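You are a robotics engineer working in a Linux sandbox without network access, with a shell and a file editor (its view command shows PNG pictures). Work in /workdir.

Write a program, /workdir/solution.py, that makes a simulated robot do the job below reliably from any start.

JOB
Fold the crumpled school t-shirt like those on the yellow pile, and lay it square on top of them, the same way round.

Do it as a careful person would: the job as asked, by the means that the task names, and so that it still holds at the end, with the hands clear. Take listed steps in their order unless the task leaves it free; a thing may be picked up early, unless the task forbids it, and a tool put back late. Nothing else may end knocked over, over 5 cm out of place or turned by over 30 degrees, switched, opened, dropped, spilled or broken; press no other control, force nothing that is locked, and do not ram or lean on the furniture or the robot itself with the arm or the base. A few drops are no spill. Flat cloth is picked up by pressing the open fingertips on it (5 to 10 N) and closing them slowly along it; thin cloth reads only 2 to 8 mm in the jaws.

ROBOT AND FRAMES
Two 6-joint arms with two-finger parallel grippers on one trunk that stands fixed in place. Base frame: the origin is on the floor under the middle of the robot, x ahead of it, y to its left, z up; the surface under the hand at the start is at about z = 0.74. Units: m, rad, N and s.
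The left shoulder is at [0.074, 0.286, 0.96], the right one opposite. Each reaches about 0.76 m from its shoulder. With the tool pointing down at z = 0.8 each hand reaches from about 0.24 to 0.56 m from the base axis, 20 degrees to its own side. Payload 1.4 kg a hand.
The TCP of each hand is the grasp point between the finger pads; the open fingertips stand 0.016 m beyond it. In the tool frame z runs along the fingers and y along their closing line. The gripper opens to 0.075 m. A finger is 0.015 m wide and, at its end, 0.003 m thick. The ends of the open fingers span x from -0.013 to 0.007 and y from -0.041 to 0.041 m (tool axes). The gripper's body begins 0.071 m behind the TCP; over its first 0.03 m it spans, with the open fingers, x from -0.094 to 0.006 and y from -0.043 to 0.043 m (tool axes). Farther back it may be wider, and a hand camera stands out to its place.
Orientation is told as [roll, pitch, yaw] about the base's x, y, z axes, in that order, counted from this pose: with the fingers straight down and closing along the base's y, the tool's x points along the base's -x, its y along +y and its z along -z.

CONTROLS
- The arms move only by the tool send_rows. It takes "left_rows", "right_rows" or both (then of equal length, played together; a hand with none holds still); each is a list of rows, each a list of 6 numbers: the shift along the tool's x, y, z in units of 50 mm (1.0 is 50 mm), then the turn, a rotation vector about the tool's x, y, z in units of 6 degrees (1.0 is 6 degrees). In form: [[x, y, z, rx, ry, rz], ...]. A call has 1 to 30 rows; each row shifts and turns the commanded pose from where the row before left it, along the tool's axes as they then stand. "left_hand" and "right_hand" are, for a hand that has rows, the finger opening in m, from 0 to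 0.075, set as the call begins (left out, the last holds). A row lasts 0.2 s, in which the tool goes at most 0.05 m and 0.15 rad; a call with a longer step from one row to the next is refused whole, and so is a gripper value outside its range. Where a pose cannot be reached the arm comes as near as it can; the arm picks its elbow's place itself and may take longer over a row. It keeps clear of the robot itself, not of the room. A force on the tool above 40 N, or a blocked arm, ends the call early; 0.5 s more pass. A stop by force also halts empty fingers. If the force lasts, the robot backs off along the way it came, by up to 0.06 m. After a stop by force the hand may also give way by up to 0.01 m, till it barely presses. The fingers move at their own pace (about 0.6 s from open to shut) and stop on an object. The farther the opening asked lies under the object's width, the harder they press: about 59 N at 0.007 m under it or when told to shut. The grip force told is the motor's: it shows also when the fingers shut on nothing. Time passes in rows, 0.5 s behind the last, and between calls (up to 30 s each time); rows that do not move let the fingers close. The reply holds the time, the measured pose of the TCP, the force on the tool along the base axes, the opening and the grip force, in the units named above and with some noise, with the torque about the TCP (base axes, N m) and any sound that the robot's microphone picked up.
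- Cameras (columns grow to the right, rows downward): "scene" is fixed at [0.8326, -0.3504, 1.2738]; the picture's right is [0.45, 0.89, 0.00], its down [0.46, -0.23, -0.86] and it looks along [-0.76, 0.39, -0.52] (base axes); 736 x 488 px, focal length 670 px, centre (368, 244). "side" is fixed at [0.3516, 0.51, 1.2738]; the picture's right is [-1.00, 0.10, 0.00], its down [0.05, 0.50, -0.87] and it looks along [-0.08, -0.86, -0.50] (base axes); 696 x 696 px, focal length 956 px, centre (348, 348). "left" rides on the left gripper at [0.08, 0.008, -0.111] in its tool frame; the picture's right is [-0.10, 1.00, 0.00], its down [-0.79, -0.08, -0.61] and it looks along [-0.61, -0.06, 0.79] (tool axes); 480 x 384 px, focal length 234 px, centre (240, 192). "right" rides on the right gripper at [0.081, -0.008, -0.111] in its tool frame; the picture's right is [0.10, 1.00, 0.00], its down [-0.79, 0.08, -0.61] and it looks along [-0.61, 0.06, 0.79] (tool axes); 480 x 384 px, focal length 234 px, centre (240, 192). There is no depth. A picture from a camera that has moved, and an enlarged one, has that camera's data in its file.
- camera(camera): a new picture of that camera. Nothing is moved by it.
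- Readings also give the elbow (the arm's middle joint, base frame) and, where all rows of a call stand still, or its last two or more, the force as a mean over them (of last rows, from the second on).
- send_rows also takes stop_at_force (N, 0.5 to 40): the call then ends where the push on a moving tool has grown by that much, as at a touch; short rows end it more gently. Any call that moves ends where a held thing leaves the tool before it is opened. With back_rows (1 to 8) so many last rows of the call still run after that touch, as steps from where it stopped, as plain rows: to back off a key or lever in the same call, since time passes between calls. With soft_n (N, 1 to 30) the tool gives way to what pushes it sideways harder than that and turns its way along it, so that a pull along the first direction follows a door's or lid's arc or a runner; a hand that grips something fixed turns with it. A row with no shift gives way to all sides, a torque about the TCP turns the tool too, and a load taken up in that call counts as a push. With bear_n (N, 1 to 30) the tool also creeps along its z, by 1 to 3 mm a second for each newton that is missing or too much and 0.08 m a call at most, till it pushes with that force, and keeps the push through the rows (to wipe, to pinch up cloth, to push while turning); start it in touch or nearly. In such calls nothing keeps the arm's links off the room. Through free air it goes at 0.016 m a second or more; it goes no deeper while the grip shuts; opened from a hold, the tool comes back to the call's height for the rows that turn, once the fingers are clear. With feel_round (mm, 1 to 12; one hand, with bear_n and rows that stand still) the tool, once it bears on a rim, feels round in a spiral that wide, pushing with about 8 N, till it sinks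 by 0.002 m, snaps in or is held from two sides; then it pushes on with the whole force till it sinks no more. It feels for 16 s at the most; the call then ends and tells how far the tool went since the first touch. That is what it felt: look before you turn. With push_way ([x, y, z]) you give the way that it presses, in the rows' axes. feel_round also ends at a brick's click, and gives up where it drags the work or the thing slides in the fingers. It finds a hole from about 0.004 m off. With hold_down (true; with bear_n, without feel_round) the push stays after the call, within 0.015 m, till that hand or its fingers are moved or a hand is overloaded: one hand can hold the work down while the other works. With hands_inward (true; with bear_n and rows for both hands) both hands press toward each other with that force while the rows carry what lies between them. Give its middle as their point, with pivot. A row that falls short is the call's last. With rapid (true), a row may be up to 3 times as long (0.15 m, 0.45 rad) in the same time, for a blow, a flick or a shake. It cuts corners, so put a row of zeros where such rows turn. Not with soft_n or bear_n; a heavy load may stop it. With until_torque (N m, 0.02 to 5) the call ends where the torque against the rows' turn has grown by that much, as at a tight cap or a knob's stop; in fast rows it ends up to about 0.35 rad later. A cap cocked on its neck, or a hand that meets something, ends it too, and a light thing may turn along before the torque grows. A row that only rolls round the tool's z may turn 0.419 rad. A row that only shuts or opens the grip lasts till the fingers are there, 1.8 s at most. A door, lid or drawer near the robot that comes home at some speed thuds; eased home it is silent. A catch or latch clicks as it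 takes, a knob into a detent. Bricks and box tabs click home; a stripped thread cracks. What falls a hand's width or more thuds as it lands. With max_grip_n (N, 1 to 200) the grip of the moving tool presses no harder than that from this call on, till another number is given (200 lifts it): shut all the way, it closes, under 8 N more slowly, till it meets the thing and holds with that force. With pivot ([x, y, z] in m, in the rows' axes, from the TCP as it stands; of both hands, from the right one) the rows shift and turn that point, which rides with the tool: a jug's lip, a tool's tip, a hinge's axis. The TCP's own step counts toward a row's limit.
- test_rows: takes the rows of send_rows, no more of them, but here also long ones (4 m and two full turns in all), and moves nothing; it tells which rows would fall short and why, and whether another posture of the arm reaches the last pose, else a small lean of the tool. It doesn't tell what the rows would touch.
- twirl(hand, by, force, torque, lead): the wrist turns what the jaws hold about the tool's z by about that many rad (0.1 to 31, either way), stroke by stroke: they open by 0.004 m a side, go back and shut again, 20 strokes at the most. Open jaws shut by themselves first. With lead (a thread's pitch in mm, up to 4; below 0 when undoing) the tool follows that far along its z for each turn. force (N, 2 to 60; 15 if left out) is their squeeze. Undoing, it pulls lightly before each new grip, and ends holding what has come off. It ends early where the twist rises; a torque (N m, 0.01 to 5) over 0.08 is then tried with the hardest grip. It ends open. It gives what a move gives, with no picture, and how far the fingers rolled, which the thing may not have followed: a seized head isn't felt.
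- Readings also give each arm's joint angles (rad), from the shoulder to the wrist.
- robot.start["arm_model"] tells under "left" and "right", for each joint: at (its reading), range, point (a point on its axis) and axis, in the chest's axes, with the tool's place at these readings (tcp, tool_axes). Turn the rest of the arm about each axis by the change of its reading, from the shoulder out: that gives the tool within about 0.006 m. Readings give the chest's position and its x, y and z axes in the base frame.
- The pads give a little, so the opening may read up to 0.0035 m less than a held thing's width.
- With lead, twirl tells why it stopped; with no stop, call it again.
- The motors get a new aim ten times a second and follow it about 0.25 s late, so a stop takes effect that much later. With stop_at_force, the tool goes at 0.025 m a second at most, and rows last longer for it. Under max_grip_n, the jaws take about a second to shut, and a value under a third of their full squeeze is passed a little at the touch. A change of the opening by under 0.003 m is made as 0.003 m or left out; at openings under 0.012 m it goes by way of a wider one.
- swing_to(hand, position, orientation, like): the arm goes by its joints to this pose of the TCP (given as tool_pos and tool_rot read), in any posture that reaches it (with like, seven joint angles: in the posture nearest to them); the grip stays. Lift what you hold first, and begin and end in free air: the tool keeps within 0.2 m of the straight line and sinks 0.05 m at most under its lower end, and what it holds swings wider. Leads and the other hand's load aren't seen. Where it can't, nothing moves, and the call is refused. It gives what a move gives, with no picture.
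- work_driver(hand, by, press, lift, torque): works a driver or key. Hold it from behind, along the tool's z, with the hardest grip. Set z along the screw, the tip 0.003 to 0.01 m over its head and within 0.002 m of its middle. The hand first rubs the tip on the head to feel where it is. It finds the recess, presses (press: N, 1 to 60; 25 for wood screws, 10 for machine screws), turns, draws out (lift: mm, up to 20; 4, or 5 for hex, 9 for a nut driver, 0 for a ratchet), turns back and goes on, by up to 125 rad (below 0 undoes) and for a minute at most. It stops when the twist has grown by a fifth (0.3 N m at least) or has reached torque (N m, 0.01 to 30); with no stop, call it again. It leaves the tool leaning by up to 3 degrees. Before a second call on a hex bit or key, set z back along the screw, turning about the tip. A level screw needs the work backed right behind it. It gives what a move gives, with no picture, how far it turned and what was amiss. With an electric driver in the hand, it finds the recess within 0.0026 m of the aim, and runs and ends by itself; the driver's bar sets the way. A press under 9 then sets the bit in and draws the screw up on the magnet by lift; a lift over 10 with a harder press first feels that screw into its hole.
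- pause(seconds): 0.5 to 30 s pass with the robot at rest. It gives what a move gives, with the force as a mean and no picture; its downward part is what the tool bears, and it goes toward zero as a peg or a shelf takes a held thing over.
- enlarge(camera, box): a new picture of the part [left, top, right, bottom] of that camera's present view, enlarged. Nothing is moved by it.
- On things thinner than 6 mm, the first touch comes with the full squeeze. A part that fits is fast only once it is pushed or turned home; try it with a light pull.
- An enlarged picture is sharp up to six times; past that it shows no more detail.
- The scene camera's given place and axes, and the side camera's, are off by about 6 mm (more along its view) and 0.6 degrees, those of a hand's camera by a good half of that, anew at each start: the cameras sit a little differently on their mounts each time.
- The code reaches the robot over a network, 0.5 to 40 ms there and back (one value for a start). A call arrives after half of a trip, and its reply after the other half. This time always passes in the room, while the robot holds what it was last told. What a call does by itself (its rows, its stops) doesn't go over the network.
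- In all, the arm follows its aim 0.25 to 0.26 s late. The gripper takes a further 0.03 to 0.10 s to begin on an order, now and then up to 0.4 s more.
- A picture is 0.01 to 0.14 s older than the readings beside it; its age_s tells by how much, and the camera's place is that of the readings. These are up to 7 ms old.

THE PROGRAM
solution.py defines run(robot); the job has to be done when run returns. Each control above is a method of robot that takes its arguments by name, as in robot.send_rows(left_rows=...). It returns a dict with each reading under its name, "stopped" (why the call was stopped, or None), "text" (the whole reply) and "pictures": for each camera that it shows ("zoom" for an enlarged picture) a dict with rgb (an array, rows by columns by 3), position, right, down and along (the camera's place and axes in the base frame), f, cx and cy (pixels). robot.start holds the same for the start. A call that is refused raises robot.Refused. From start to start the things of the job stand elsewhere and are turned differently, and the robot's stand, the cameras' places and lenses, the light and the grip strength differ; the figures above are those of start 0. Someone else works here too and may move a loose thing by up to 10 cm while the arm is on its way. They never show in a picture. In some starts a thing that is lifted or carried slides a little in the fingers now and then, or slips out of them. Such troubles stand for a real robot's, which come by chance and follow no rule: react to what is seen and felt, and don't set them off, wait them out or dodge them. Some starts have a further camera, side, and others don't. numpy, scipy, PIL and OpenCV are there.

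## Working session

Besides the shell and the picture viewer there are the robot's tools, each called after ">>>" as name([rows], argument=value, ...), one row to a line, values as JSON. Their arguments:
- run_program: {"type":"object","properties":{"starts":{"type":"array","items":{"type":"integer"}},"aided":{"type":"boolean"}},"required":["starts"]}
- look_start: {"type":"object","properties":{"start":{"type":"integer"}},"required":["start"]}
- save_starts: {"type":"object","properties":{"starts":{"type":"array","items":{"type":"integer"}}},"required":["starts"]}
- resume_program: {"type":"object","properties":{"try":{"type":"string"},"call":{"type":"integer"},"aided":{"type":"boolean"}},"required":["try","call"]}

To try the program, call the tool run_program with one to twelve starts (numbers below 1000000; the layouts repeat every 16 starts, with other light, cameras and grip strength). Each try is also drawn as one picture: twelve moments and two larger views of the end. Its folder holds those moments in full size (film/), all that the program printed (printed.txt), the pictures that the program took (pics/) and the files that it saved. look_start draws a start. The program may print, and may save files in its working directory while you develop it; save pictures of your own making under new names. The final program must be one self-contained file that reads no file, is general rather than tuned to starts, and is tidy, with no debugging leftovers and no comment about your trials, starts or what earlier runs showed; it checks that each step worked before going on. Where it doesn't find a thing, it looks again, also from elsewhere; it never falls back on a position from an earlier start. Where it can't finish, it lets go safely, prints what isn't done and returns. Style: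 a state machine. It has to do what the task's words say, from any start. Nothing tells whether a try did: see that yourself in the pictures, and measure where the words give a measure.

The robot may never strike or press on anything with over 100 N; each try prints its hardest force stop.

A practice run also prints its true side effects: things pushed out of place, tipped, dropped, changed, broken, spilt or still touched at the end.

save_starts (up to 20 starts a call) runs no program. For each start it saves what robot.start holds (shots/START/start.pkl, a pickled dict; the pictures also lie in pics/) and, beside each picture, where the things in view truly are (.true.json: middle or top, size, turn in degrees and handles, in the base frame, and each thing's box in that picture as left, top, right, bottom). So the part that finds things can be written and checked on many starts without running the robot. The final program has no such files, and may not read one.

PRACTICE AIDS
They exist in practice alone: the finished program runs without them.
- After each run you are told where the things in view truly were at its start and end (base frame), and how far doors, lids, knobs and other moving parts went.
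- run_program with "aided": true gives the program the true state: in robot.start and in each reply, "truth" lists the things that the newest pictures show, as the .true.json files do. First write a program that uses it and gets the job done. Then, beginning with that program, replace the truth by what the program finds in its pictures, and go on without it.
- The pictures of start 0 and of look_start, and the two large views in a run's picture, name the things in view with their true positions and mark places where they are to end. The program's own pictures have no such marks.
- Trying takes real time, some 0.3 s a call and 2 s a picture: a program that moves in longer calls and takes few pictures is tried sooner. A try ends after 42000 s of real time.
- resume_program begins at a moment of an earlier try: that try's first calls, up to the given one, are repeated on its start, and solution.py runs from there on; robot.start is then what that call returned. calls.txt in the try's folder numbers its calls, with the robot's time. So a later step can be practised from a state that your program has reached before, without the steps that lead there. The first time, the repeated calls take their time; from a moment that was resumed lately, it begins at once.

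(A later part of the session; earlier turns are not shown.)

```bash
cd /workdir; cat dev/src/50_job.py
```

```text
# ---------------------------------------------------------------- the job

P = {}
# Postures for the first look round: radius, outward swing, height, lean and spin of the tool.
SURVEY = [(0.20, -35, 1.02, 0, 0), (0.30, -35, 0.98, 0, 60), (0.25, -25, 1.08, 20, 0), (0.42, -10, 0.95, 0, -80),
          (0.42, 20, 0.90, 25, 0), (0.33, 40, 0.98, 0, 0), (0.22, 35, 1.02, 0, 0)]
# How far from the hem the hands hold the crease of a side.
CREASE = np.array([0.025, 0.375])
CREASE_SPAN = np.ptp(CREASE)


def spread_over(grid, mask, count=90):
    """About so many table points, evenly spread over a mask."""
    step = max(1, int(np.sqrt(mask.sum() / count)))
    return at(grid.xy[::step, ::step][mask[::step, ::step]], TABLE)


def points_in(polygon, margin=0.03):
    return spread_over(ROOM, grown(ROOM.fill(polygon), margin / ROOM.cell))


def box(along, sideways):
    """The corners of a rectangle between two limits each way."""
    return np.array([(along[i], sideways[j]) for i, j in ((0, 0), (0, 1), (1, 1), (1, 0))], float)


class Job:
    """The state machine: each state is a method that returns the next one."""

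    def __init__(self, robot):
        self.hands = Hands(robot)
        self.table = self.free = self.room = self.pile = self.cloth = self.frame = None
        self.trails = self.spreads = 0

    # ---- looking

    def survey(self):
        hands, views = self.hands, []
        for radius, swing, height, lean, spin in SURVEY:
            goals = {}
            for hand, side in SIDE.items():
                out = heading(np.radians(swing * side))
                R = posed(np.radians((swing + spin) * side), out * np.radians(lean))
                goals[hand] = inverse(hand, at(shoulder_axis(hand)[:2] + radius * out, height), R)[0]
            hands.travel(goals, hold=1)
            views += [hands.view(hand) for hand in SIDE]
        for hand, arm in hands.arms.items():
            own = [view for view in views if view.hand == hand]
            arm.white = table_white(own)
            for view in own:
                view.classify(arm.white)
        agreed = calibrate(views, hands.arms, ROOM)
        self.table, bare = find_table(views, agreed)
        self.pile = find_pile(views, self.table)
        chart = Map(views, ROOM)
        self.free = find_room(self.table, bare, chart.cloth)
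        self.see_pile()
        self.cloth = self.shirt_in(chart)
        self.keep('survey', chart, lines=[(self.pile.corners(), (255, 0, 0)), (ROOM.outline(self.room > 0), (0, 0, 255))])  # DEV
        return self.take_tip

    def nearer_hand(self, xy):
        return min(SIDE, key=lambda hand: np.linalg.norm(xy - shoulder_axis(hand)[:2]))

    def see_pile(self):
        """Measure the pile from near by."""
        hand = self.nearer_hand(self.pile.centre)
        points = points_in(self.pile.corners(), 0.05)
        views = self.hands.look(at(points, self.pile.top), [hand], least=3)
        top = badge_height(views, self.pile.centre) or self.pile.top
        self.pile = find_stack(views, self.pile.centre, top) or self.pile
        self.room = depth_in(self.free & ~ROOM.fill(self.pile.corners(0.02)), ROOM)
        self.trace('pile', self.pile.centre, self.pile.way, self.pile.top, self.pile.length, self.pile.width, self.pile.badge)  # DEV
        self.keep('pile', self.pile.chart, lines=[(self.pile.corners(), (255, 0, 0))])  # DEV

    def shirt_in(self, chart):
        grid = chart.grid
        chart.cloth &= (ROOM.sample(self.table, grid.xy) > 0.5) & ~grid.fill(self.pile.corners(0.025))
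        blobs = chart.blobs()
        return Cloth(chart, blobs[0]) if blobs else None

    def see_shirt(self, expected, hands=tuple(SIDE)):
        """Look at the points where the shirt should be, and then at whatever of its outline is still unseen."""
        grid = around(expected.mean(0), 0.42)
        views = self.hands.look(expected, hands)
        for _ in range(2):
            chart = Map(views, grid)
            self.cloth = self.shirt_in(chart)
            if self.cloth is None:
                raise Setback('the shirt is not where it was')
            unseen = grown(self.cloth.mask, 4) & ~chart.seen
            if unseen.sum() < 30 or len(hands) < 2:
                break
            views += self.hands.look(spread_over(grid, grown(unseen, 12), 40), hands, rounds=1)
        return self.cloth

    # ---- opening the shirt out

    def grasp_for(self, hand, spot, inward, slant=0.6):
        """The best tool axes for pinching up a tip, and their cost."""
        axes, _, costs = self.hands.pinch_poses(hand, spot, across(inward), slant)
        return (axes[0], costs[0]) if len(axes) else (None, np.inf)

    def trail_site(self, lead):
        route = [(-0.22, 0, 0.56), (-0.1, 0, 0.47), (0.27, 0, 0.2)]
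        ends = [(-0.2, 0, 0), (-0.05, 0, 0)]
        plan = {lead: route + ends, OTHER[lead]: ends}
        site, cost = find_site(self.room, box((-0.2, 0.3), (-0.08, 0.08)),
                               lambda place: sum(strain(*item).sum(1) for item in place(plan).items()), SIDE[lead], 90)
        return cost, lead, site, route

    def take_tip(self):
        """Pinch up the most pointed place of the outline."""
        cloth = self.see_shirt(spread_over(self.cloth.grid, grown(self.cloth.mask, 0.03 / self.cloth.grid.cell)))
        options = []
        for hand in SIDE:
            effort = self.trail_site(hand)[0]
            for index in np.argsort(cloth.bluntness)[:150:6]:
                spot, inward = cloth.grip_at(index, 0.025)
                axes, cost = self.grasp_for(hand, spot, inward)
                options.append((effort + cloth.bluntness[index] + 0.05 * cost, index, hand, spot, axes))
        _, _, self.lead, spot, axes = min(options)
        self.keep('heap', cloth.chart, [spot], cloth.mask)  # DEV
        if axes is None:
            raise Setback('the shirt is out of reach')
        self.hands.stand_aside([OTHER[self.lead]])
        self.hands.pinch({self.lead: (spot, axes)})
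        self.trails = self.spreads = 0
        return self.trail

    def trail(self):
        """Let the shirt hang from one hand and draw it out on the table, so that its lowest corner lies free."""
        hands, lead = self.hands, self.lead
        site, route = self.trail_site(lead)[2:]
        here, route = hands[lead].tip, site.above(route)
        hands.carry({lead: [at(here, TABLE + 0.25), at((here + route[0]) / 2, TABLE + 0.5), route[0]]}, firm=0)
        self.snap('hang')  # DEV
        hands.carry({lead: route[1:]}, firm=0)
        cloth = self.see_shirt(points_in(site.place(box((-0.24, 0.08), (-0.08, 0.08)))), [OTHER[lead]])
        spot, inward = cloth.grip_at(cloth.tip_towards(-site.way))
        self.trace('trail', lead, site.origin, site.way, 'tip', site.local(spot))  # DEV
        self.keep('trail', cloth.chart, [spot], cloth.mask)  # DEV
        self.trails += 1
        hand = OTHER[lead] if self.trails > 1 else lead
        axes = self.grasp_for(hand, spot, inward)[0]
        if axes is None:
            raise Setback('the free corner is out of reach')
        if hand == lead:
            hands.let_go([lead])
            hands.stand_aside([OTHER[lead]])
        hands.pinch({hand: (spot, axes)})
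        return self.trail if hand == lead else self.spread

    def hang(self, goals, shares=(0.05, 0.35, 0.75, 1), rises=(0.25, 0.6, 0.9, 1)):
        """Lift the shirt with both hands to two places, never drawing them farther apart than at either end."""
        tips = {hand: self.hands[hand].tip for hand in SIDE}
        middle, line = (tips['left'] + tips['right']) / 2, (tips['left'] - tips['right'])[:2]
        new_middle, new_line = (goals['left'] + goals['right']) / 2, (goals['left'] - goals['right'])[:2]
        swing = wrap(bearing(new_line) - bearing(line))
        shares, rises = np.array(shares), np.array(rises)
        halves = (np.linalg.norm(line) * (1 - shares) + np.linalg.norm(new_line) * shares) / 2
        centres = middle[:2] + shares[:, None] * (new_middle - middle)[:2]
        offsets = halves[:, None] * heading(bearing(line) + shares * swing)
        self.hands.carry({hand: at(centres + side * offsets, tips[hand][2] + rises * (goals[hand][2] - tips[hand][2]))
                          for hand, side in SIDE.items()}, swing * shares, firm=0.05)

    def spread_site(self, span):
        depth, last = (0.35, 0.02) if span > 0.4 else (0.46, 0.16)
        profile = [(-0.22, 0.5), (-0.22, depth + 0.04), (-0.12, depth - 0.03), (0.17, last + 0.04), (0.21, last), (0.21, 0.015)]
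        routes = abreast(profile, span)
        footprint = np.array([(0.21, span / 2), (0.21, 0), (0.21, -span / 2), (0, -0.19), (-0.17, -0.16), (-0.17, 0.16), (0, 0.19)])
        return find_site(self.room, footprint, lambda place: route_strain(place(routes)))[0], routes

    def spread(self):
        """Hold the shirt up taut between both hands, and draw it down on the table."""
        hands = self.hands
        site, routes = self.spread_site(0.48)
        apart = min(np.linalg.norm(hands['left'].tip - hands['right'].tip), 0.44)
        self.hang({hand: site.above((-0.17, side * max(apart, 0.22) / 2, 0.48)) for hand, side in SIDE.items()})
        span = hands.stretch(0.52)
        self.snap('spread')  # DEV
        site, routes = self.spread_site(span - 0.005)
        self.trace('spread', round(span, 3), site.origin, site.way)  # DEV
        hands.carry({hand: site.above(route) for hand, route in routes.items()}, firm=0.05)
        self.ends = {hand: hands[hand].tip[:2] for hand in SIDE}
        hands.let_go(list(SIDE))
        self.site = site
        self.spreads += 1
        self.see_shirt(points_in(site.place(box((-0.2, 0.22), (-span / 2 - 0.03, span / 2 + 0.03)))))
        return self.take_stock

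    def take_stock(self):
        """Choose the next two corners: one side of the shirt if it lies open, else the lowest corner and a held one."""
        cloth = self.cloth
        frame, score = match_shirt(cloth)
        self.trace('stock', round(score, 3), frame.origin, frame.way, 'badge', cloth.chart.badge.sum() * 0.04)  # DEV
        self.keep('stock', cloth.chart, [], cloth.mask, [(frame.place(SHIRT), (0, 255, 0) if score > 0.68 else (255, 0, 0))])  # DEV
        if score > 0.68:
            self.frame = frame
            return self.take_hem
        if self.spreads > 3:
            return self.take_tip
        apex = cloth.grip_at(cloth.tip_towards(-self.site.way))
        options = []
        for hand, side in SIDE.items():
            end = cloth.grip_at(cloth.tip_towards(self.site.axes.T @ [0.5, side], self.ends[hand], 0.05))
            grasps, cost = self.hands.choose({hand: end, OTHER[hand]: apex})
            options.append((cost + 5 * (hand != self.lead), hand, grasps))
        cost, hand, grasps = min(options)
        if not np.isfinite(cost):
            return self.take_tip
        self.hands.pinch(grasps)
        self.lead = OTHER[hand]
        return self.spread

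    def face_up(self):
        """Whether the badge shows at its place in the pattern."""
        chart = self.cloth.chart
        near = np.linalg.norm(self.frame.local(chart.grid.xy) - [0.28, 0], axis=-1) < 0.08
        return (chart.badge & near).sum() * chart.grid.cell ** 2 > 0.0005

    def take_hem(self):
        """Pinch both corners of the hem."""
        cloth, frame = self.cloth, self.frame
        corners = [cloth.grip_at(cloth.tip_towards(frame.axes.T @ (-1, side), frame.place(HEM * [1, side]), 0.06))
                   for side in (1, -1)]
        options = [self.hands.choose(dict(zip(SIDE, corners[::side]))) + (side,) for side in (1, -1)]
        grasps, cost, side = min(options, key=lambda option: option[1])
        if grasps is None or not np.isfinite(cost):
            return self.take_tip
        self.span = np.linalg.norm(corners[0][0] - corners[1][0])
        self.laying_away = (side > 0) != P.get('up', self.face_up())
        self.trace('hem', round(cost, 2), side, 'away', self.laying_away, 'span', self.span)  # DEV
        self.hands.pinch(grasps)
        return self.lay_flat

    def lay_flat(self):
        """Hold the shirt up by its hem, and draw it down on the table, face down and with the collar trailing."""
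        hands, sign, span = self.hands, 1 if self.laying_away else -1, self.span + P.get('wider', 0.0)
        profile = [(-0.2, 0.44), (-0.17, 0.37), (0.14, 0.08), (0.2, P.get('drop', 0.04))]
        routes = abreast(profile, sign * span)
        creases = [dict(zip(order, at([[(0.185, side * 0.09)], [(-0.165, side * 0.09)]], 0.0)))
                   for side in (1, -1) for order in itertools.permutations(SIDE)]

        def effort(place):
            return route_strain(place(routes)) + np.min([crease_strain(place(ends)) for ends in creases], 0)

        site, cost = find_site(self.room, SHIRT * [-1, 1] + [0.21, 0], effort, 0 if self.laying_away else np.pi)
        self.trace('lay site', site.origin, site.way, round(cost, 2))  # DEV
        self.hang({hand: site.above(route[0]) for hand, route in routes.items()})
        self.snap('hem')  # DEV
        hands.carry({hand: site.above(route[1:]) for hand, route in routes.items()}, firm=0.5, step=0.04,
                    tilts=-site.way * np.array([[0], [0.3], [P.get('back', 0.5)]]))
        hands.let_go(list(SIDE))
        self.frame = Frame(site.place((0.21, 0)), -site.way)
        self.see_shirt(points_in(self.frame.place(SHIRT)))
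        return self.check_lay

    def check_lay(self):
        """Fit the pattern to the sides and shoulders of the shirt."""
        half = np.r_[beaded(np.array([(0.04, 0.155), (0.2, 0.155)]), 0.02), beaded(HALF_SHIRT[4:], 0.01)]
        self.frame, misses = settle(self.frame, self.cloth, np.r_[half, half * [1, -1]])
        self.trace('lay', self.frame.origin, self.frame.way, 'up', self.face_up(), (misses[::2] * 1000).round())  # DEV
        self.keep('laid', self.cloth.chart, [], self.cloth.mask, [(self.frame.place(SHIRT), (0, 255, 0))])  # DEV
        return self.first_side if P.get('up', self.face_up()) else self.take_hem

    # ---- folding

    def lay_crease(self, routes, out):
        """Bring a held crease down along routes, tilt it outwards, and leave it with a stroke that lays its ridge flat."""
        hands = self.hands
        tilts = -out * np.minimum(np.linspace(0, 0.8, len(routes['left'])), 0.6)[:, None]
        hands.carry(routes, tilts=tilts, firm=2, step=0.04)
        self.trace('  tilt', [np.r_[yaw_and_lean(hands[h].pose[1])] for h in routes])  # DEV
        self.snap('tucked')  # DEV
        hands.stay(routes, grip={hand: 0.025 for hand in routes}, touching=True)
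        hands.carry({hand: route[-1] + at(np.outer([0.02, 0.025], out), [0.012, 0.09]) for hand, route in routes.items()},
                    tilts=tilts[-1], firm=2, step=0.04)

    def first_site(self, upper, sign):
        """Where to lay the first crease, away from the robot or (sign -1) towards it, with this hand at the shoulder."""
        profile = [(-0.2, 0.39), (-0.17, 0.33), (0.06, 0.13), (0.125, 0.05), (0.165, 0.027), (0.2, 0.018)]
        side = sign * SIDE[upper]
        middle = {hand: [(0.12 - 0.078 * side * SIDE[hand], 0, 0)] for hand in SIDE}

        def effort(place):
            return (route_strain(place(abreast(profile + [(0.25, 0.08)], sign * CREASE_SPAN)))
                    + crease_strain(place(abreast([(0.035, 0)], sign * CREASE_SPAN))) + crease_strain(place(middle), [0.05]))

        site, cost = find_site(self.room, box((-0.1, 0.22), (-0.21, 0.21)), effort, (1 - sign) * np.pi / 2 - 0.6 * SIDE[upper], 10)
        return cost, site, {hand: site.above(route) for hand, route in abreast(profile, sign * CREASE_SPAN).items()}

    def first_side(self):
        """Hang the shirt from the crease of one side, and lay it down aslant with that side beneath."""
        hands, frame, options = self.hands, self.frame, []
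        for side, upper in itertools.product((1, -1), SIDE):
            ends = dict(zip((OTHER[upper], upper), frame.place(np.c_[CREASE, [side * (self.pile.width / 2 - 0.004)] * 2])))
            sign = -side * SIDE[upper]
            effort, site, routes = self.first_site(upper, sign)
            grasps, cost = hands.choose({hand: (end, frame.way) for hand, end in ends.items()}, 0.25,
                                        {hand: route[-1] for hand, route in routes.items()},
                                        wrap(bearing(site.way) - bearing(side * frame.axes[1])))
            options.append((cost + 3 * effort + 0.5 * sign, side, upper, grasps, site, routes))
        self.trace('first', [(round(o[0], 1),) + o[1:3] for o in options])  # DEV
        cost, side, upper, grasps, site, routes = min(options)
        if cost > 12:
            raise Setback('the creases are out of reach')
        self.trace('  site', site.origin, site.way, [(h, g[0], np.r_[yaw_and_lean(g[1])]) for h, g in grasps.items()])  # DEV
        hands.pinch(grasps)
        self.hang({hand: route[0] for hand, route in routes.items()})
        self.lay_crease({hand: route[1:] for hand, route in routes.items()}, site.way)
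        way = -side * across(site.way)
        self.frame = Frame(routes[OTHER[upper]][-1, :2] - CREASE[0] * way + (0.008 - self.pile.width / 2) * site.way, way)
        self.side = -side
        self.see_shirt(points_in(self.frame.place(box((0, 0.42), (-side * 0.25, side * 0.1)))))
        return self.second_side

    def second_side(self):
        """Pinch the other crease, lift it till its side hangs, and lay it back with that side beneath."""
        hands, side = self.hands, self.side
        half = np.r_[beaded(np.array([(0.03, 0.155), (0.22, 0.155)]), 0.02), beaded(HALF_SHIRT[4:], 0.01),
                     beaded(HALF_SHIRT[5:] * [1, -1], 0.01), beaded(np.array([(0, -0.04), (0, 0.14)]), 0.02)]
        self.frame, misses = frame, _ = settle(self.frame, self.cloth, half * [1, side])
        edge = frame.local(self.cloth.outline) * [1, -side]
        edge = edge[(edge[:, 0] > 0.07) & (edge[:, 0] < 0.37) & (edge[:, 1] > 0)]
        first = np.polyval(np.polyfit(*edge.T, 1), CREASE)
        width = np.clip(2 * first[1], self.pile.width, self.pile.width + 0.02)
        ends, out = frame.place(np.c_[CREASE, side * (width - 0.008 - first)]), side * frame.axes[1]
        self.trace('second', frame.origin, frame.way, first, width, np.abs(misses).max().round(3))  # DEV
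        self.keep('first', self.cloth.chart, ends, self.cloth.mask, [(frame.place(SHIRT), (0, 255, 0))])  # DEV
        options = [hands.choose({hand: (end, frame.way) for hand, end in zip(order, ends)}, 0.25)
                   for order in itertools.permutations(SIDE)]
        grasps, cost = min(options, key=lambda option: option[1])
        self.trace('tuck', round(cost, 2), grasps and [(h, g[0], np.r_[yaw_and_lean(g[1])]) for h, g in grasps.items()])  # DEV
        if cost > 10:
            raise Setback('a crease is out of reach')
        hands.pinch(grasps)
        arc = np.array([(-0.02, 0.03), (-0.075, 0.11), (-0.15, 0.168), (-0.118, 0.155), (-0.09, 0.095), (-0.075, 0.045),
                        (-0.045, 0.026), (-0.015, 0.018)])
        routes = {hand: at(spot + arc[:, :1] * out, TABLE + arc[:, 1]) for hand, (spot, _) in grasps.items()}
        hands.carry({hand: route[:3] for hand, route in routes.items()}, firm=2, step=0.045)
        self.lay_crease({hand: route[3:] for hand, route in routes.items()}, out)
        self.see_shirt(points_in(frame.place(box((0, 0.42), (-0.1, 0.1)))))
        return self.fold_hem

    def measure(self):
        packet = Packet(self.cloth.chart, self.cloth.mask)
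        self.trace('packet', packet.centre, packet.way, packet.length, packet.width, packet.fullness)  # DEV
        self.keep('packet', self.cloth.chart, [], self.cloth.mask, [(packet.corners(), (255, 0, 0))])  # DEV
        axes = np.array([packet.way, across(packet.way), -packet.way, -across(packet.way)])
        best = np.argmax(axes @ self.frame.way)
        if best % 2:
            packet.length, packet.width = packet.width, packet.length
        packet.way = axes[best]
        return packet

    def fold_hem(self):
        """Hang the strip from its middle crease, and lay it down with its lower half beneath."""
        hands, strip = self.hands, self.measure()
        length, half = self.pile.length + 0.008, strip.width / 2 - P.get('hem_inset', 0.015)
        target, level = Frame(*P['target']), 0.0
        profile = [(0.135, 0.235), (0.115, 0.195), (0.0, 0.115), (-0.06, 0.05), (0.018 - length / 2, 0.02)]
        routes = {hand: target.above(np.insert(profile, 1, side * half, 1) + (0, 0, level)) for hand, side in SIDE.items()}
        grips = {hand: (strip.place(strip.length / 2 - length, side * half), across(strip.way)) for hand, side in SIDE.items()}
        grasps, cost = hands.choose(grips, 0.25, {hand: route[-1] for hand, route in routes.items()},
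                                    wrap(bearing(target.way) - bearing(strip.way)))
        self.trace('hem fold', round(cost, 2), grasps and [(h, g[0], np.r_[yaw_and_lean(g[1])]) for h, g in grasps.items()])  # DEV
        if cost > 12:
            raise Setback('the middle crease is out of reach')
        hands.pinch(grasps, P.get('hem_opening', 0.045), top=0.04)
        self.hang({hand: route[0] for hand, route in routes.items()}, (0.0, 0.0, 0.5, 1), (0.4, 0.95, 1, 1))
        self.snap('lifted')  # DEV
        self.lay_crease({hand: route[1:] for hand, route in routes.items()}, -target.way)
        self.see_shirt(points_in(target.place(box((-0.11, 0.11), (-0.1, 0.1)))))
        self.frame = target
        self.measure()
        return self.stack

    def stack(self):
        """Take the packet by the middle of its fold, let it hang, and draw it down on the pile."""
        hands, packet = self.hands, self.measure()
        self.see_pile()
        pile, hand, inset = self.pile, self.nearer_hand(self.pile.centre), 0.022
        spot, length = packet.place(inset - packet.length / 2), packet.length
        if P.get('direct'):
            length = pile.length + 0.008
            spot = packet.place(packet.length / 2 - length)
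        free, far = length - inset, length / 2 + 0.004
        high = pile.top + free + 0.03
        route = [at(spot + 0.15 * free * packet.way, TABLE + 0.4 * free), at(spot + 0.7 * free * packet.way, TABLE + free),
                 at(spot + 0.7 * free * packet.way, high), at(pile.place(far + 0.03), high)]
        route += [at(pile.place(far - free * share), pile.top + height)
                  for share, height in ((-0.05, free), (0.45, 0.62 * free), (0.85, 0.055), (1, 0.022))]
        tilts = pile.way * np.array([0, 0, 0, 0, 0, 0.2, 0.4, 0.6])[:, None]
        swing = wrap(bearing(pile.way) - bearing(packet.way))
        options = []
        for R in hands.pinch_poses(hand, spot, packet.way, 0.1)[0][:8]:
            for total in (swing, swing - np.sign(swing) * 2 * np.pi):
                turns = total * np.array([0, 0, 0, 1, 1, 1, 1, 1])
                path, cost = hands.course(hand, (at(spot, TABLE), R), route, turns, tilts, 3)
                options.append((cost, len(options), R, path))
        if not options:
            raise Setback('the folded shirt is out of reach')
        cost, _, R, (tips, axes) = min(options)
        self.trace('stack', hand, round(cost, 2), np.r_[yaw_and_lean(R)], np.r_[yaw_and_lean(axes[-1])], tips[-1])  # DEV
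        hands.pinch({hand: (spot, R)}, P.get('carry_opening', 0.05), top=0.04)
        hands.glide({hand: (tips[:12], axes[:12])}, step=0.04)
        self.snap('carry')  # DEV
        hands.glide({hand: (tips[12:], axes[12:])}, step=0.025)
        self.snap('laid')  # DEV
        hands.stay([hand], grip={hand: 0.025}, touching=True)
        hands.carry({hand: tips[-1] + at(np.outer([-0.01, 0.0], pile.way), [0.02, 0.1])}, firm=2, step=0.03)
        return self.check_stack

    def check_stack(self):
        pile = self.pile
        views = self.hands.look(at(points_in(pile.corners(), 0.05), pile.top), [self.nearer_hand(pile.centre)], least=3)
        self.keep('stacked', Map(views, around(pile.centre, 0.24, 0.001), pile.top + 0.018), lines=[(pile.corners(), (255, 0, 0))])  # DEV

    def recover(self, setback):
        self.trace('SETBACK', setback)  # DEV
        for arm in self.hands.arms.values():
            arm.holding = False
        self.hands.let_go(list(SIDE), OPEN)
        near = (self.room > 0) & (np.minimum(strain('left', at(ROOM.xy, TABLE)), 1) + np.minimum(strain('right', at(ROOM.xy, TABLE)), 1) < 0.1)
        self.see_shirt(spread_over(ROOM, near))
        return self.take_tip


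def run(robot):
    job = Job(robot)
```

```bash
cd /workdir; cat dev/src/30_move.py dev/src/40_shirt.py
```

```text
# ---------------------------------------------------------------- moving

PARKED = {hand: np.array([0.25 * side, 0.0, 1.75, 1.35, 0.0, 0.0]) for hand, side in SIDE.items()}


class Setback(Exception):
    """A step did not work out; the job lets go and takes stock anew."""


class Hands:
    """Moves both arms along true fingertip poses and takes their pictures."""

    def __init__(self, robot):
        self.robot = robot
        self.arms = {hand: Arm(hand, robot.start) for hand in SIDE}
        self.lookouts = {}

    def __getitem__(self, hand):
        return self.arms[hand]

    def send(self, aims, grip=None, touching=False, **options):
        """Play commanded poses, one a row, and check that whatever was held still is."""
        length = len(next(iter(aims.values()))[0])
        for first in range(0, length, 30):
            call = dict(options)
            for hand, (places, axes) in aims.items():
                arm = self.arms[hand]
                p = np.r_[[arm.aim[0]], places[first:first + 30]]
                R = np.r_[[arm.aim[1]], axes[first:first + 30]]
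                shifts = np.einsum('nji,nj->ni', R[:-1], np.diff(p, axis=0)) / 0.05
                turns = Rotation.from_matrix(np.swapaxes(R[:-1], 1, 2) @ R[1:]).as_rotvec() / np.radians(6)
                call[hand + '_rows'] = np.hstack([shifts, turns]).tolist()
                if grip and hand in grip:
                    call[hand + '_hand'] = float(grip[hand])
                    arm.holding &= grip[hand] == 0
                arm.aim = p[-1], R[-1]
            reply = self.robot.send_rows(**call)
            for arm in self.arms.values():
                arm.note(reply)
            short = any('out of reach' in key for key in reply)
            missed = max(np.linalg.norm(self.arms[hand].aim[0] - self.arms[hand].read[0]) for hand in aims)
            self.trace_call(call, reply)  # DEV
            for hand in aims:
                self._follow(self.arms[hand], short or bool(reply['stopped']), touching)
            if any(arm.holding and arm.width < 0.0006 for arm in self.arms.values()):
                raise Setback('the shirt slipped from the fingers')
            if reply['stopped']:
                raise Setback('a move was stopped: %s' % reply['stopped'])
            if short and (missed > 0.03 or first + 30 < length):
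                raise Setback('a move fell short')

    @staticmethod
    def _follow(arm, cut_short, touching):
        """Keep the commanded pose in step with the robot's, which a stop or a push shifts."""
        if touching and not cut_short:
            arm.unsure = True
            return
        share = 1.0 if cut_short or arm.unsure else 0.4
        lag = Rotation.from_matrix(arm.read[1] @ arm.aim[1].T).as_rotvec()
        arm.aim = arm.aim[0] + share * (arm.read[0] - arm.aim[0]), turn(share * lag) @ arm.aim[1]
        arm.unsure = cut_short

    def play(self, aims, step=0.048, swing=0.145, hold=0, **options):
        """Follow commanded poses, equally many for each hand, at an even pace."""
        paths, costs = {}, []
        for hand, (places, axes) in aims.items():
            aim = self.arms[hand].aim
            paths[hand] = places, turns = np.r_[[aim[0]], places], Rotation.from_matrix(np.r_[[aim[1]], axes])
            costs += [np.linalg.norm(np.diff(places, axis=0), axis=1) / step,
                      (turns[:-1].inv() * turns[1:]).magnitude() / swing]
        clock = np.r_[0, np.cumsum(np.max(costs, 0) + 1e-6)]
        ticks = np.r_[np.linspace(0, clock[-1], int(np.ceil(clock[-1])) + 1)[1:], [clock[-1]] * hold]
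        return self.send({hand: (np.stack([np.interp(ticks, clock, column) for column in places.T], -1),
                                 Slerp(clock, turns)(ticks).as_matrix())
                          for hand, (places, turns) in paths.items()}, **options)

    def glide(self, paths, **options):
        """Follow true fingertip poses."""
        return self.play({hand: self.arms[hand].command(np.reshape(tips, (-1, 3)), np.reshape(axes, (-1, 3, 3)))
                          for hand, (tips, axes) in paths.items()}, **options)

    def shift(self, moves, **options):
        """Shift hands without turning them."""
        return self.play({hand: ((self.arms[hand].aim[0] + move)[None], self.arms[hand].aim[1][None])
                          for hand, move in moves.items()}, **options)

    def stay(self, hands, rows=1, **options):
        return self.send({hand: tuple(np.repeat(part[None], rows, 0) for part in self.arms[hand].aim)
                          for hand in hands}, **options)

    def course(self, hand, pose, points, turns=0.0, tilts=(0.0, 0.0), firm=0.3, other=None):
        """Fingertip poses from a pose through points, and their cost; the tool is to turn and tilt as given."""
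        points = np.r_[[pose[0]], np.reshape(points, (-1, 3))]
        shares = np.linspace(0, 1, len(points))[1:]
        yaw, tilt = yaw_and_lean(pose[1])
        turns = np.r_[0, turns * shares if np.isscalar(turns) else turns]
        tilts = np.r_[[tilt], np.broadcast_to(tilts, (len(shares), 2))]
        marks = np.linspace(0, len(shares), 3 * len(shares) + 1)[1:]
        path = np.stack([np.interp(marks, np.arange(len(points)), column) for column in np.c_[points, turns, tilts].T], -1)
        axes, cost = self.arms[hand].axes_along(pose[1], path[:, :3], yaw + path[:, 3], path[:, 4:], firm, other)
        return (path[:, :3], axes), cost

    def carry(self, routes, turns=0.0, tilts=(0.0, 0.0), firm=0.3, **options):
        """Take the fingertips through points, turning and tilting the tools, and leaning them as the reach asks."""
        paths, order = {}, list(routes)
        for hand in order + order[:-1]:
            other = self.arms[OTHER[hand]]
            body = None if other.hand in routes else other.balls
            if other.hand in paths:
                body = balls(other.hand, other.solve(*paths[other.hand])[0])
            paths[hand] = self.course(hand, self.arms[hand].pose, routes[hand], turns, tilts, firm, body)[0]
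        self.glide(paths, **options)

    def stretch(self, longest):
        """Draw the hands apart step by step till the cloth holds them back; returns the length between them."""
        left, right = self.arms['left'], self.arms['right']
        line = unit(left.tip - right.tip)
        lag = 0.0
        while lag < 0.014 and np.linalg.norm(left.tip - right.tip) < longest:
            self.carry({hand: self.arms[hand].pose[0] + 0.018 * side * line for hand, side in SIDE.items()}, touching=True)
            lag = (left.aim[0] - left.read[0] - right.aim[0] + right.read[0]) @ line
        left.unsure = right.unsure = False
        return np.linalg.norm(left.tip - right.tip) - 0.3 * lag

    def travel(self, goals, **options):
        """Go by the joints to joint angles, on the shortest of several ways that keeps the arms apart."""
        now = {hand: arm.joints for hand, arm in self.arms.items()}
        last = {**now, **goals}
        free = [hand for hand in SIDE if not self.arms[hand].holding]
        parked = {**now, **{hand: PARKED[hand] for hand in free}}

        def spread(posture):
            return {hand: np.r_[(q[0] + PARKED[hand][0]) / 2, q[1:]] if hand in free else q for hand, q in posture.items()}

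        def legs(one, two):
            return [[two]] + [[{**one, hand: two[hand]}, two] for hand in SIDE]

        plans = legs(now, last) + [[spread(now), last], [spread(last), last], [spread(now), spread(last), last]]
        plans += [out + back for out in legs(now, parked) for back in legs(parked, last)]
        ranked, shares = [], np.linspace(0, 1, 13)[:, None]
        for plan in plans:
            ways = {hand: np.concatenate([one[hand] + shares * (two[hand] - one[hand]) for one, two in zip([now] + plan, plan)])
                    for hand in SIDE}
            gaps = gap_between(*(balls(hand, ways[hand]) for hand in SIDE))
            length = np.abs(np.diff(np.hstack(list(ways.values())), axis=0)).max(1).sum()
            ranked.append((length + 500 * max(min(0.02, gaps[0], gaps[-1]) - gaps.min(), 0), len(ranked), ways))
        cost, index, ways = min(ranked)
        if index:  # DEV
            self.trace('travel plan', index, round(cost, 1))  # DEV
        aims = {}
        for hand, way in ways.items():
            if hand in goals or np.ptp(way, axis=0).any():
                places, axes = forward(hand, way[1:])[:2]
                places[:, 2] = np.maximum(places[:, 2], min(self.arms[hand].aim[0][2], places[-1, 2]))
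                aims[hand] = places, axes
        self.play(aims, step=0.07, swing=0.26, rapid=True, **options)

    def stand_aside(self, hands):
        """Park empty hands high up before their own shoulders."""
        self.rise(hands)
        self.travel({hand: PARKED[hand] for hand in hands})

    def rise(self, hands, height=TABLE + 0.11, **options):
        """Lift hands straight out of the cloth."""
        low = [hand for hand in hands if self.arms[hand].pose[0][2] < height - 0.01]
        if low:
            self.carry({hand: at(self.arms[hand].pose[0], height) for hand in low}, **options)

    def let_go(self, hands, opening=0.03):
        self.stay(hands, grip={hand: opening for hand in hands}, touching=True)
        self.rise(hands)

    def view(self, hand):
        view = View(hand, self.robot.camera(camera=hand)['pictures'][hand], self.arms)
        if self.arms[hand].white is not None:
            view.classify(self.arms[hand].white)
        return view

    def _lookouts(self, hand):
        """Many high postures of an arm, with the place and axes of its camera."""
        if hand not in self.lookouts:
            q = np.random.default_rng(0).uniform([-1.1, -0.5, 0.6, 0.9, -0.6, -1.95], [1.1, 0.9, 1.9, 1.46, 0.6, 1.95],
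                                                 (9000, 6))
            p, R = forward(hand, q)[:2]
            good = (p[:, 2] > TABLE + 0.2) & (R[:, 2, 2] < -0.7) & (own_gap(hand, q) > 0.02) & (np.abs(p[:, 1]) < 0.66)
            side = SIDE[hand]
            axes = np.array([[-0.1 * side, 0.995, 0], [-0.785, -0.079 * side, -0.615], [-0.612, -0.061 * side, 0.789]])
            self.lookouts[hand] = q[good], p[good] + R[good] @ HAND_CAMERA, axes @ np.swapaxes(R[good], 1, 2)
        return self.lookouts[hand]

    def _best_lookout(self, hand, points, known, other, taken):
        """The posture whose picture adds the most to what is known of these points."""
        q, places, axes = self._lookouts(hand)
        rays = points - places[:, None]
        local = rays @ np.swapaxes(axes, 1, 2)
        cells = np.clip(local[..., :2] / np.maximum(local[..., 2:], 1e-3) * [SIDE[hand], 1] * 50 + 60, 0, 119).astype(int)
        clear = np.zeros((120, 120), np.uint8)
        clear[23:98, 13:108] = 1
        cv2.fillPoly(clear, [(GRIPPER_OUTLINE * 50 + 60).astype(np.int32)], 0)
        quality = grown(clear, -3)[cells[..., 1], cells[..., 0]] * (0.4 - 0.6 * unit(rays)[..., 2] ** 3)
        effort = np.abs(q - self.arms[hand].joints).max(1)
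        for view in taken:
            effort += 10 * (np.linalg.norm(places - view.position, axis=1) < 0.1)
        order = np.argsort(0.03 * effort - np.maximum(quality - known, 0).mean(1))[:150]
        ways, room = unit(rays[order]), other[0] - places[order, None]
        hidden = (np.linalg.norm(np.cross(ways[:, :, None], room[:, None]), axis=-1) < other[1] + 0.015).any(-1)
        quality = quality[order] * ~hidden
        score = np.maximum(quality - known, 0).mean(1) - 0.03 * effort[order]
        score += 10 * np.minimum(gap_between(balls(hand, q[order]), other) - 0.04, 0)
        return q[order[np.argmax(score)]], quality[np.argmax(score)]

    def look(self, points, hands=tuple(SIDE), rounds=3, least=1):
        """Views from empty hands that together show these points."""
        self.rise(hands)
        known, views = np.zeros(len(points)), []
        for _ in range(rounds):
            goals, expected = {}, known
            for hand in sorted(hands, key=lambda name: -SIDE[name] * points[:, 1].mean()):
                other = OTHER[hand]
                if other in goals:
                    body = balls(other, goals[other])
                elif other in hands:
                    body = balls(other, PARKED[other])
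                else:
                    body = self.arms[other].balls
                goals[hand], quality = self._best_lookout(hand, points, 0.8 * expected, body, views)
                expected = np.maximum(expected, quality)
            self.travel(goals, grip={hand: OPEN for hand in hands}, hold=1)
            for hand in hands:
                view = self.view(hand)
                views.append(view)
                shown = ndimage.map_coordinates(view.clear, view.project(points)[:, ::-1].T, order=0)
                known = np.maximum(known, shown * (0.4 - 0.6 * unit(points - view.position)[:, 2] ** 3))
            if (known > 0.45).mean() >= 0.97 and len(views) >= least:
                break
        return views

    def pinch_poses(self, hand, spot, closing, slant=0.6, goal=None, turning=0.0, z=TABLE):
        """Tool axes that reach a spot with level fingertips and can turn so far on the way to a goal; the best first."""
        yaws = np.radians(np.arange(0, 360, 15)) + bearing(closing)
        yaws, leans = (a.ravel() for a in np.meshgrid(yaws, np.radians(np.arange(-45, 46, 5))))
        R = posed(yaws, heading(yaws) * leans[:, None])
        q, slack = self.arms[hand].solve(at(spot, z) + np.array([(0, 0, 0), (0, 0, 0.07)])[:, None], R)
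        askew = wrap(yaws + np.pi / 2 - bearing(closing), np.pi)
        base = shoulder_axis(hand)[:2]
        roll = q[0, :, 5] - turning + (0 if goal is None else bearing(goal[:2] - base) - bearing(spot - base))
        cost = 1.5 * leans ** 2 + 0.05 * (q[0, :, 5] ** 2 + roll ** 2) + 5 * np.maximum(np.abs(roll) - 1.9, 0) + (askew / slant) ** 2
        order = np.argsort(cost)
        order = order[(slack.min(0)[order] > 0) & (cost[order] < 20)]
        return R[order], q[0, order], cost[order]

    def choose(self, grips, slant=0.6, goals=None, turning=0.0):
        """The best (spot, tool axes) for one or both hands at their (spot, way inwards), and the cost."""
        options = [[part[:50] for part in self.pinch_poses(hand, spot, across(inward), slant, goals and goals[hand], turning)]
                   for hand, (spot, inward) in grips.items()]
        axes, joints, costs = zip(*options)
        total = costs[0]
        if len(grips) > 1:
            one, two = grips
            gaps = gap_between(balls(one, joints[0][:, None]), balls(two, joints[1][None]))
            total = np.where(gaps > 0.018, costs[0][:, None] + costs[1] + 20 * np.maximum(0.04 - gaps, 0), np.inf)
        if not np.isfinite(total).any():
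            return None, np.inf
        picks = np.unravel_index(total.argmin(), total.shape)
        return {hand: (grips[hand][0], own[pick]) for hand, own, pick in zip(grips, axes, picks)}, total.min()

    def pinch(self, grasps, opening=0.04, force=6, z=TABLE, top=0.025):
        """Press open fingertips on the cloth at each (spot, axes) and close them along it."""
        self.rise(list(grasps), z + 0.07)
        above = {hand: self.arms[hand].solve(at(spot, z + 0.07), R)[0] for hand, (spot, R) in grasps.items()}
        idle = [hand for hand in SIDE if hand not in grasps and not self.arms[hand].holding]
        if idle:
            above[idle[0]] = PARKED[idle[0]]
        self.travel(above, grip={hand: opening for hand in grasps})
        self.glide({hand: ([at(spot, z + top), at(spot, z + 0.005)], [R, R]) for hand, (spot, R) in grasps.items()},
                   step=0.025, touching=True)
        self.stay(grasps, 2, bear_n=force, touching=True)
        for hand in grasps:
            arm = self.arms[hand]
            arm.aim = at(arm.aim[0], arm.read[0][2] - 0.001 * force), arm.aim[1]
        self.stay(grasps, grip={hand: 0.0 for hand in grasps}, max_grip_n=50, touching=True)
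        for hand in grasps:
            self.arms[hand].holding = self.arms[hand].width > 0.0008
        if not all(self.arms[hand].holding for hand in grasps):
            raise Setback('the fingers shut on nothing')


def yaw_and_lean(R):
    """The yaw and lean from which posed gives these tool axes."""
    lean = unit(R[:2, 2]) * np.arctan2(np.linalg.norm(R[:2, 2]), -R[2, 2])
    return bearing(-(turn(at(across(lean), 0.0)) @ R)[:, 0]), lean

# ---------------------------------------------------------------- the shirt


class Cloth:
    """The shirt as it lies: its cells, its outline, and how pointed each place of the outline is."""

    def __init__(self, chart, mask):
        self.chart, self.grid, self.mask = chart, chart.grid, mask
        self.outline = self.grid.outline(mask)
        self.centre = self.grid.xy[mask].mean(0)
        self.area = mask.sum() * self.grid.cell ** 2
        kernel = disc(0.035 / self.grid.cell).astype(np.float32)
        layers = cv2.filter2D(at(self.grid.xy, 1.0) * mask[..., None], -1, kernel / kernel.sum())
        sums = layers[tuple(np.round(self.grid.index(self.outline)).astype(int).T)]
        self.bluntness = sums[:, 2]
        self.inward = unit(sums[:, :2] / sums[:, 2:] - self.outline)

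    def grip_at(self, index, depth=0.018):
        """The spot just inside a place of the outline, and the way inwards from there."""
        return self.outline[index] + depth * self.inward[index], self.inward[index]

    def tip_towards(self, way, near=None, within=0.09):
        """The place of the outline that lies farthest along a way, among those near a point."""
        score = self.outline @ unit(way) - 0.03 * self.bluntness
        if near is not None:
            score -= 3 * np.maximum(np.linalg.norm(self.outline - near, axis=1) - within, 0)
        return np.argmax(score)


# The flat shirt: how far each corner lies from the hem and from the middle line.
HEM, ARMPIT, CUFF, SLEEVE, SHOULDER, COLLAR, NECK = HALF_SHIRT = np.array(
    [(0, 0.155), (0.255, 0.157), (0.248, 0.203), (0.332, 0.246), (0.382, 0.14), (0.425, 0.05), (0.413, 0)])
SHIRT = np.r_[HALF_SHIRT, HALF_SHIRT[-2::-1] * [1, -1]]


def match_shirt(cloth):
    """The frame in which the body of the pattern covers the cloth best, and how well, up to one."""
    grid, patch = around(cloth.centre, 0.5, 0.008), around((0, 0), 0.32, 0.008)
    mask = cloth.grid.sample(cloth.mask, grid.xy)
    best = 0, None
    for angle in np.radians(np.arange(0, 360, 5)):
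        frame = Frame(-0.2 * heading(angle), heading(angle))
        along, sideways = np.moveaxis(np.abs(frame.local(patch.xy) + [0.05, 0]) - [0.05, 0], -1, 0)
        inside = patch.fill(frame.place(SHIRT))
        weights = inside * np.where((along < 0.27) & (sideways < 0.16), 1.0, 0.5)
        weights -= 1.0 * (~inside & (along < 0.2) & (along > -0.05) & (sideways < 0.22))
        score = cv2.matchTemplate(mask, (weights / weights[inside].sum()).astype(np.float32), cv2.TM_CCORR)
        if score.max() > best[0]:
            corner = grid.place(np.unravel_index(score.argmax(), score.shape))
            best = score.max(), Frame(corner - patch.low + frame.origin, frame.way)
    return best[1], best[0]


def settle(frame, cloth, points):
    """The frame adjusted so that points of the pattern lie on the cloth's outline, and how far each stays outside."""
    depth = -depth_in(cloth.mask, cloth.grid)

    def moved(change):
        return Frame(frame.origin + change[:2], heading(bearing(frame.way) + change[2] / 0.2))

    def misses(change):
        return cloth.grid.sample(depth, moved(change[:3] * 0.01).place(points))

    found = np.zeros(3)
    for scale in (0.03, 0.015):
        found = optimize.least_squares(misses, found, lambda x: optimize.approx_fprime(x, misses, 0.2),
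                                       loss='cauchy', f_scale=scale).x
    return moved(found * 0.01), misses(found)
```

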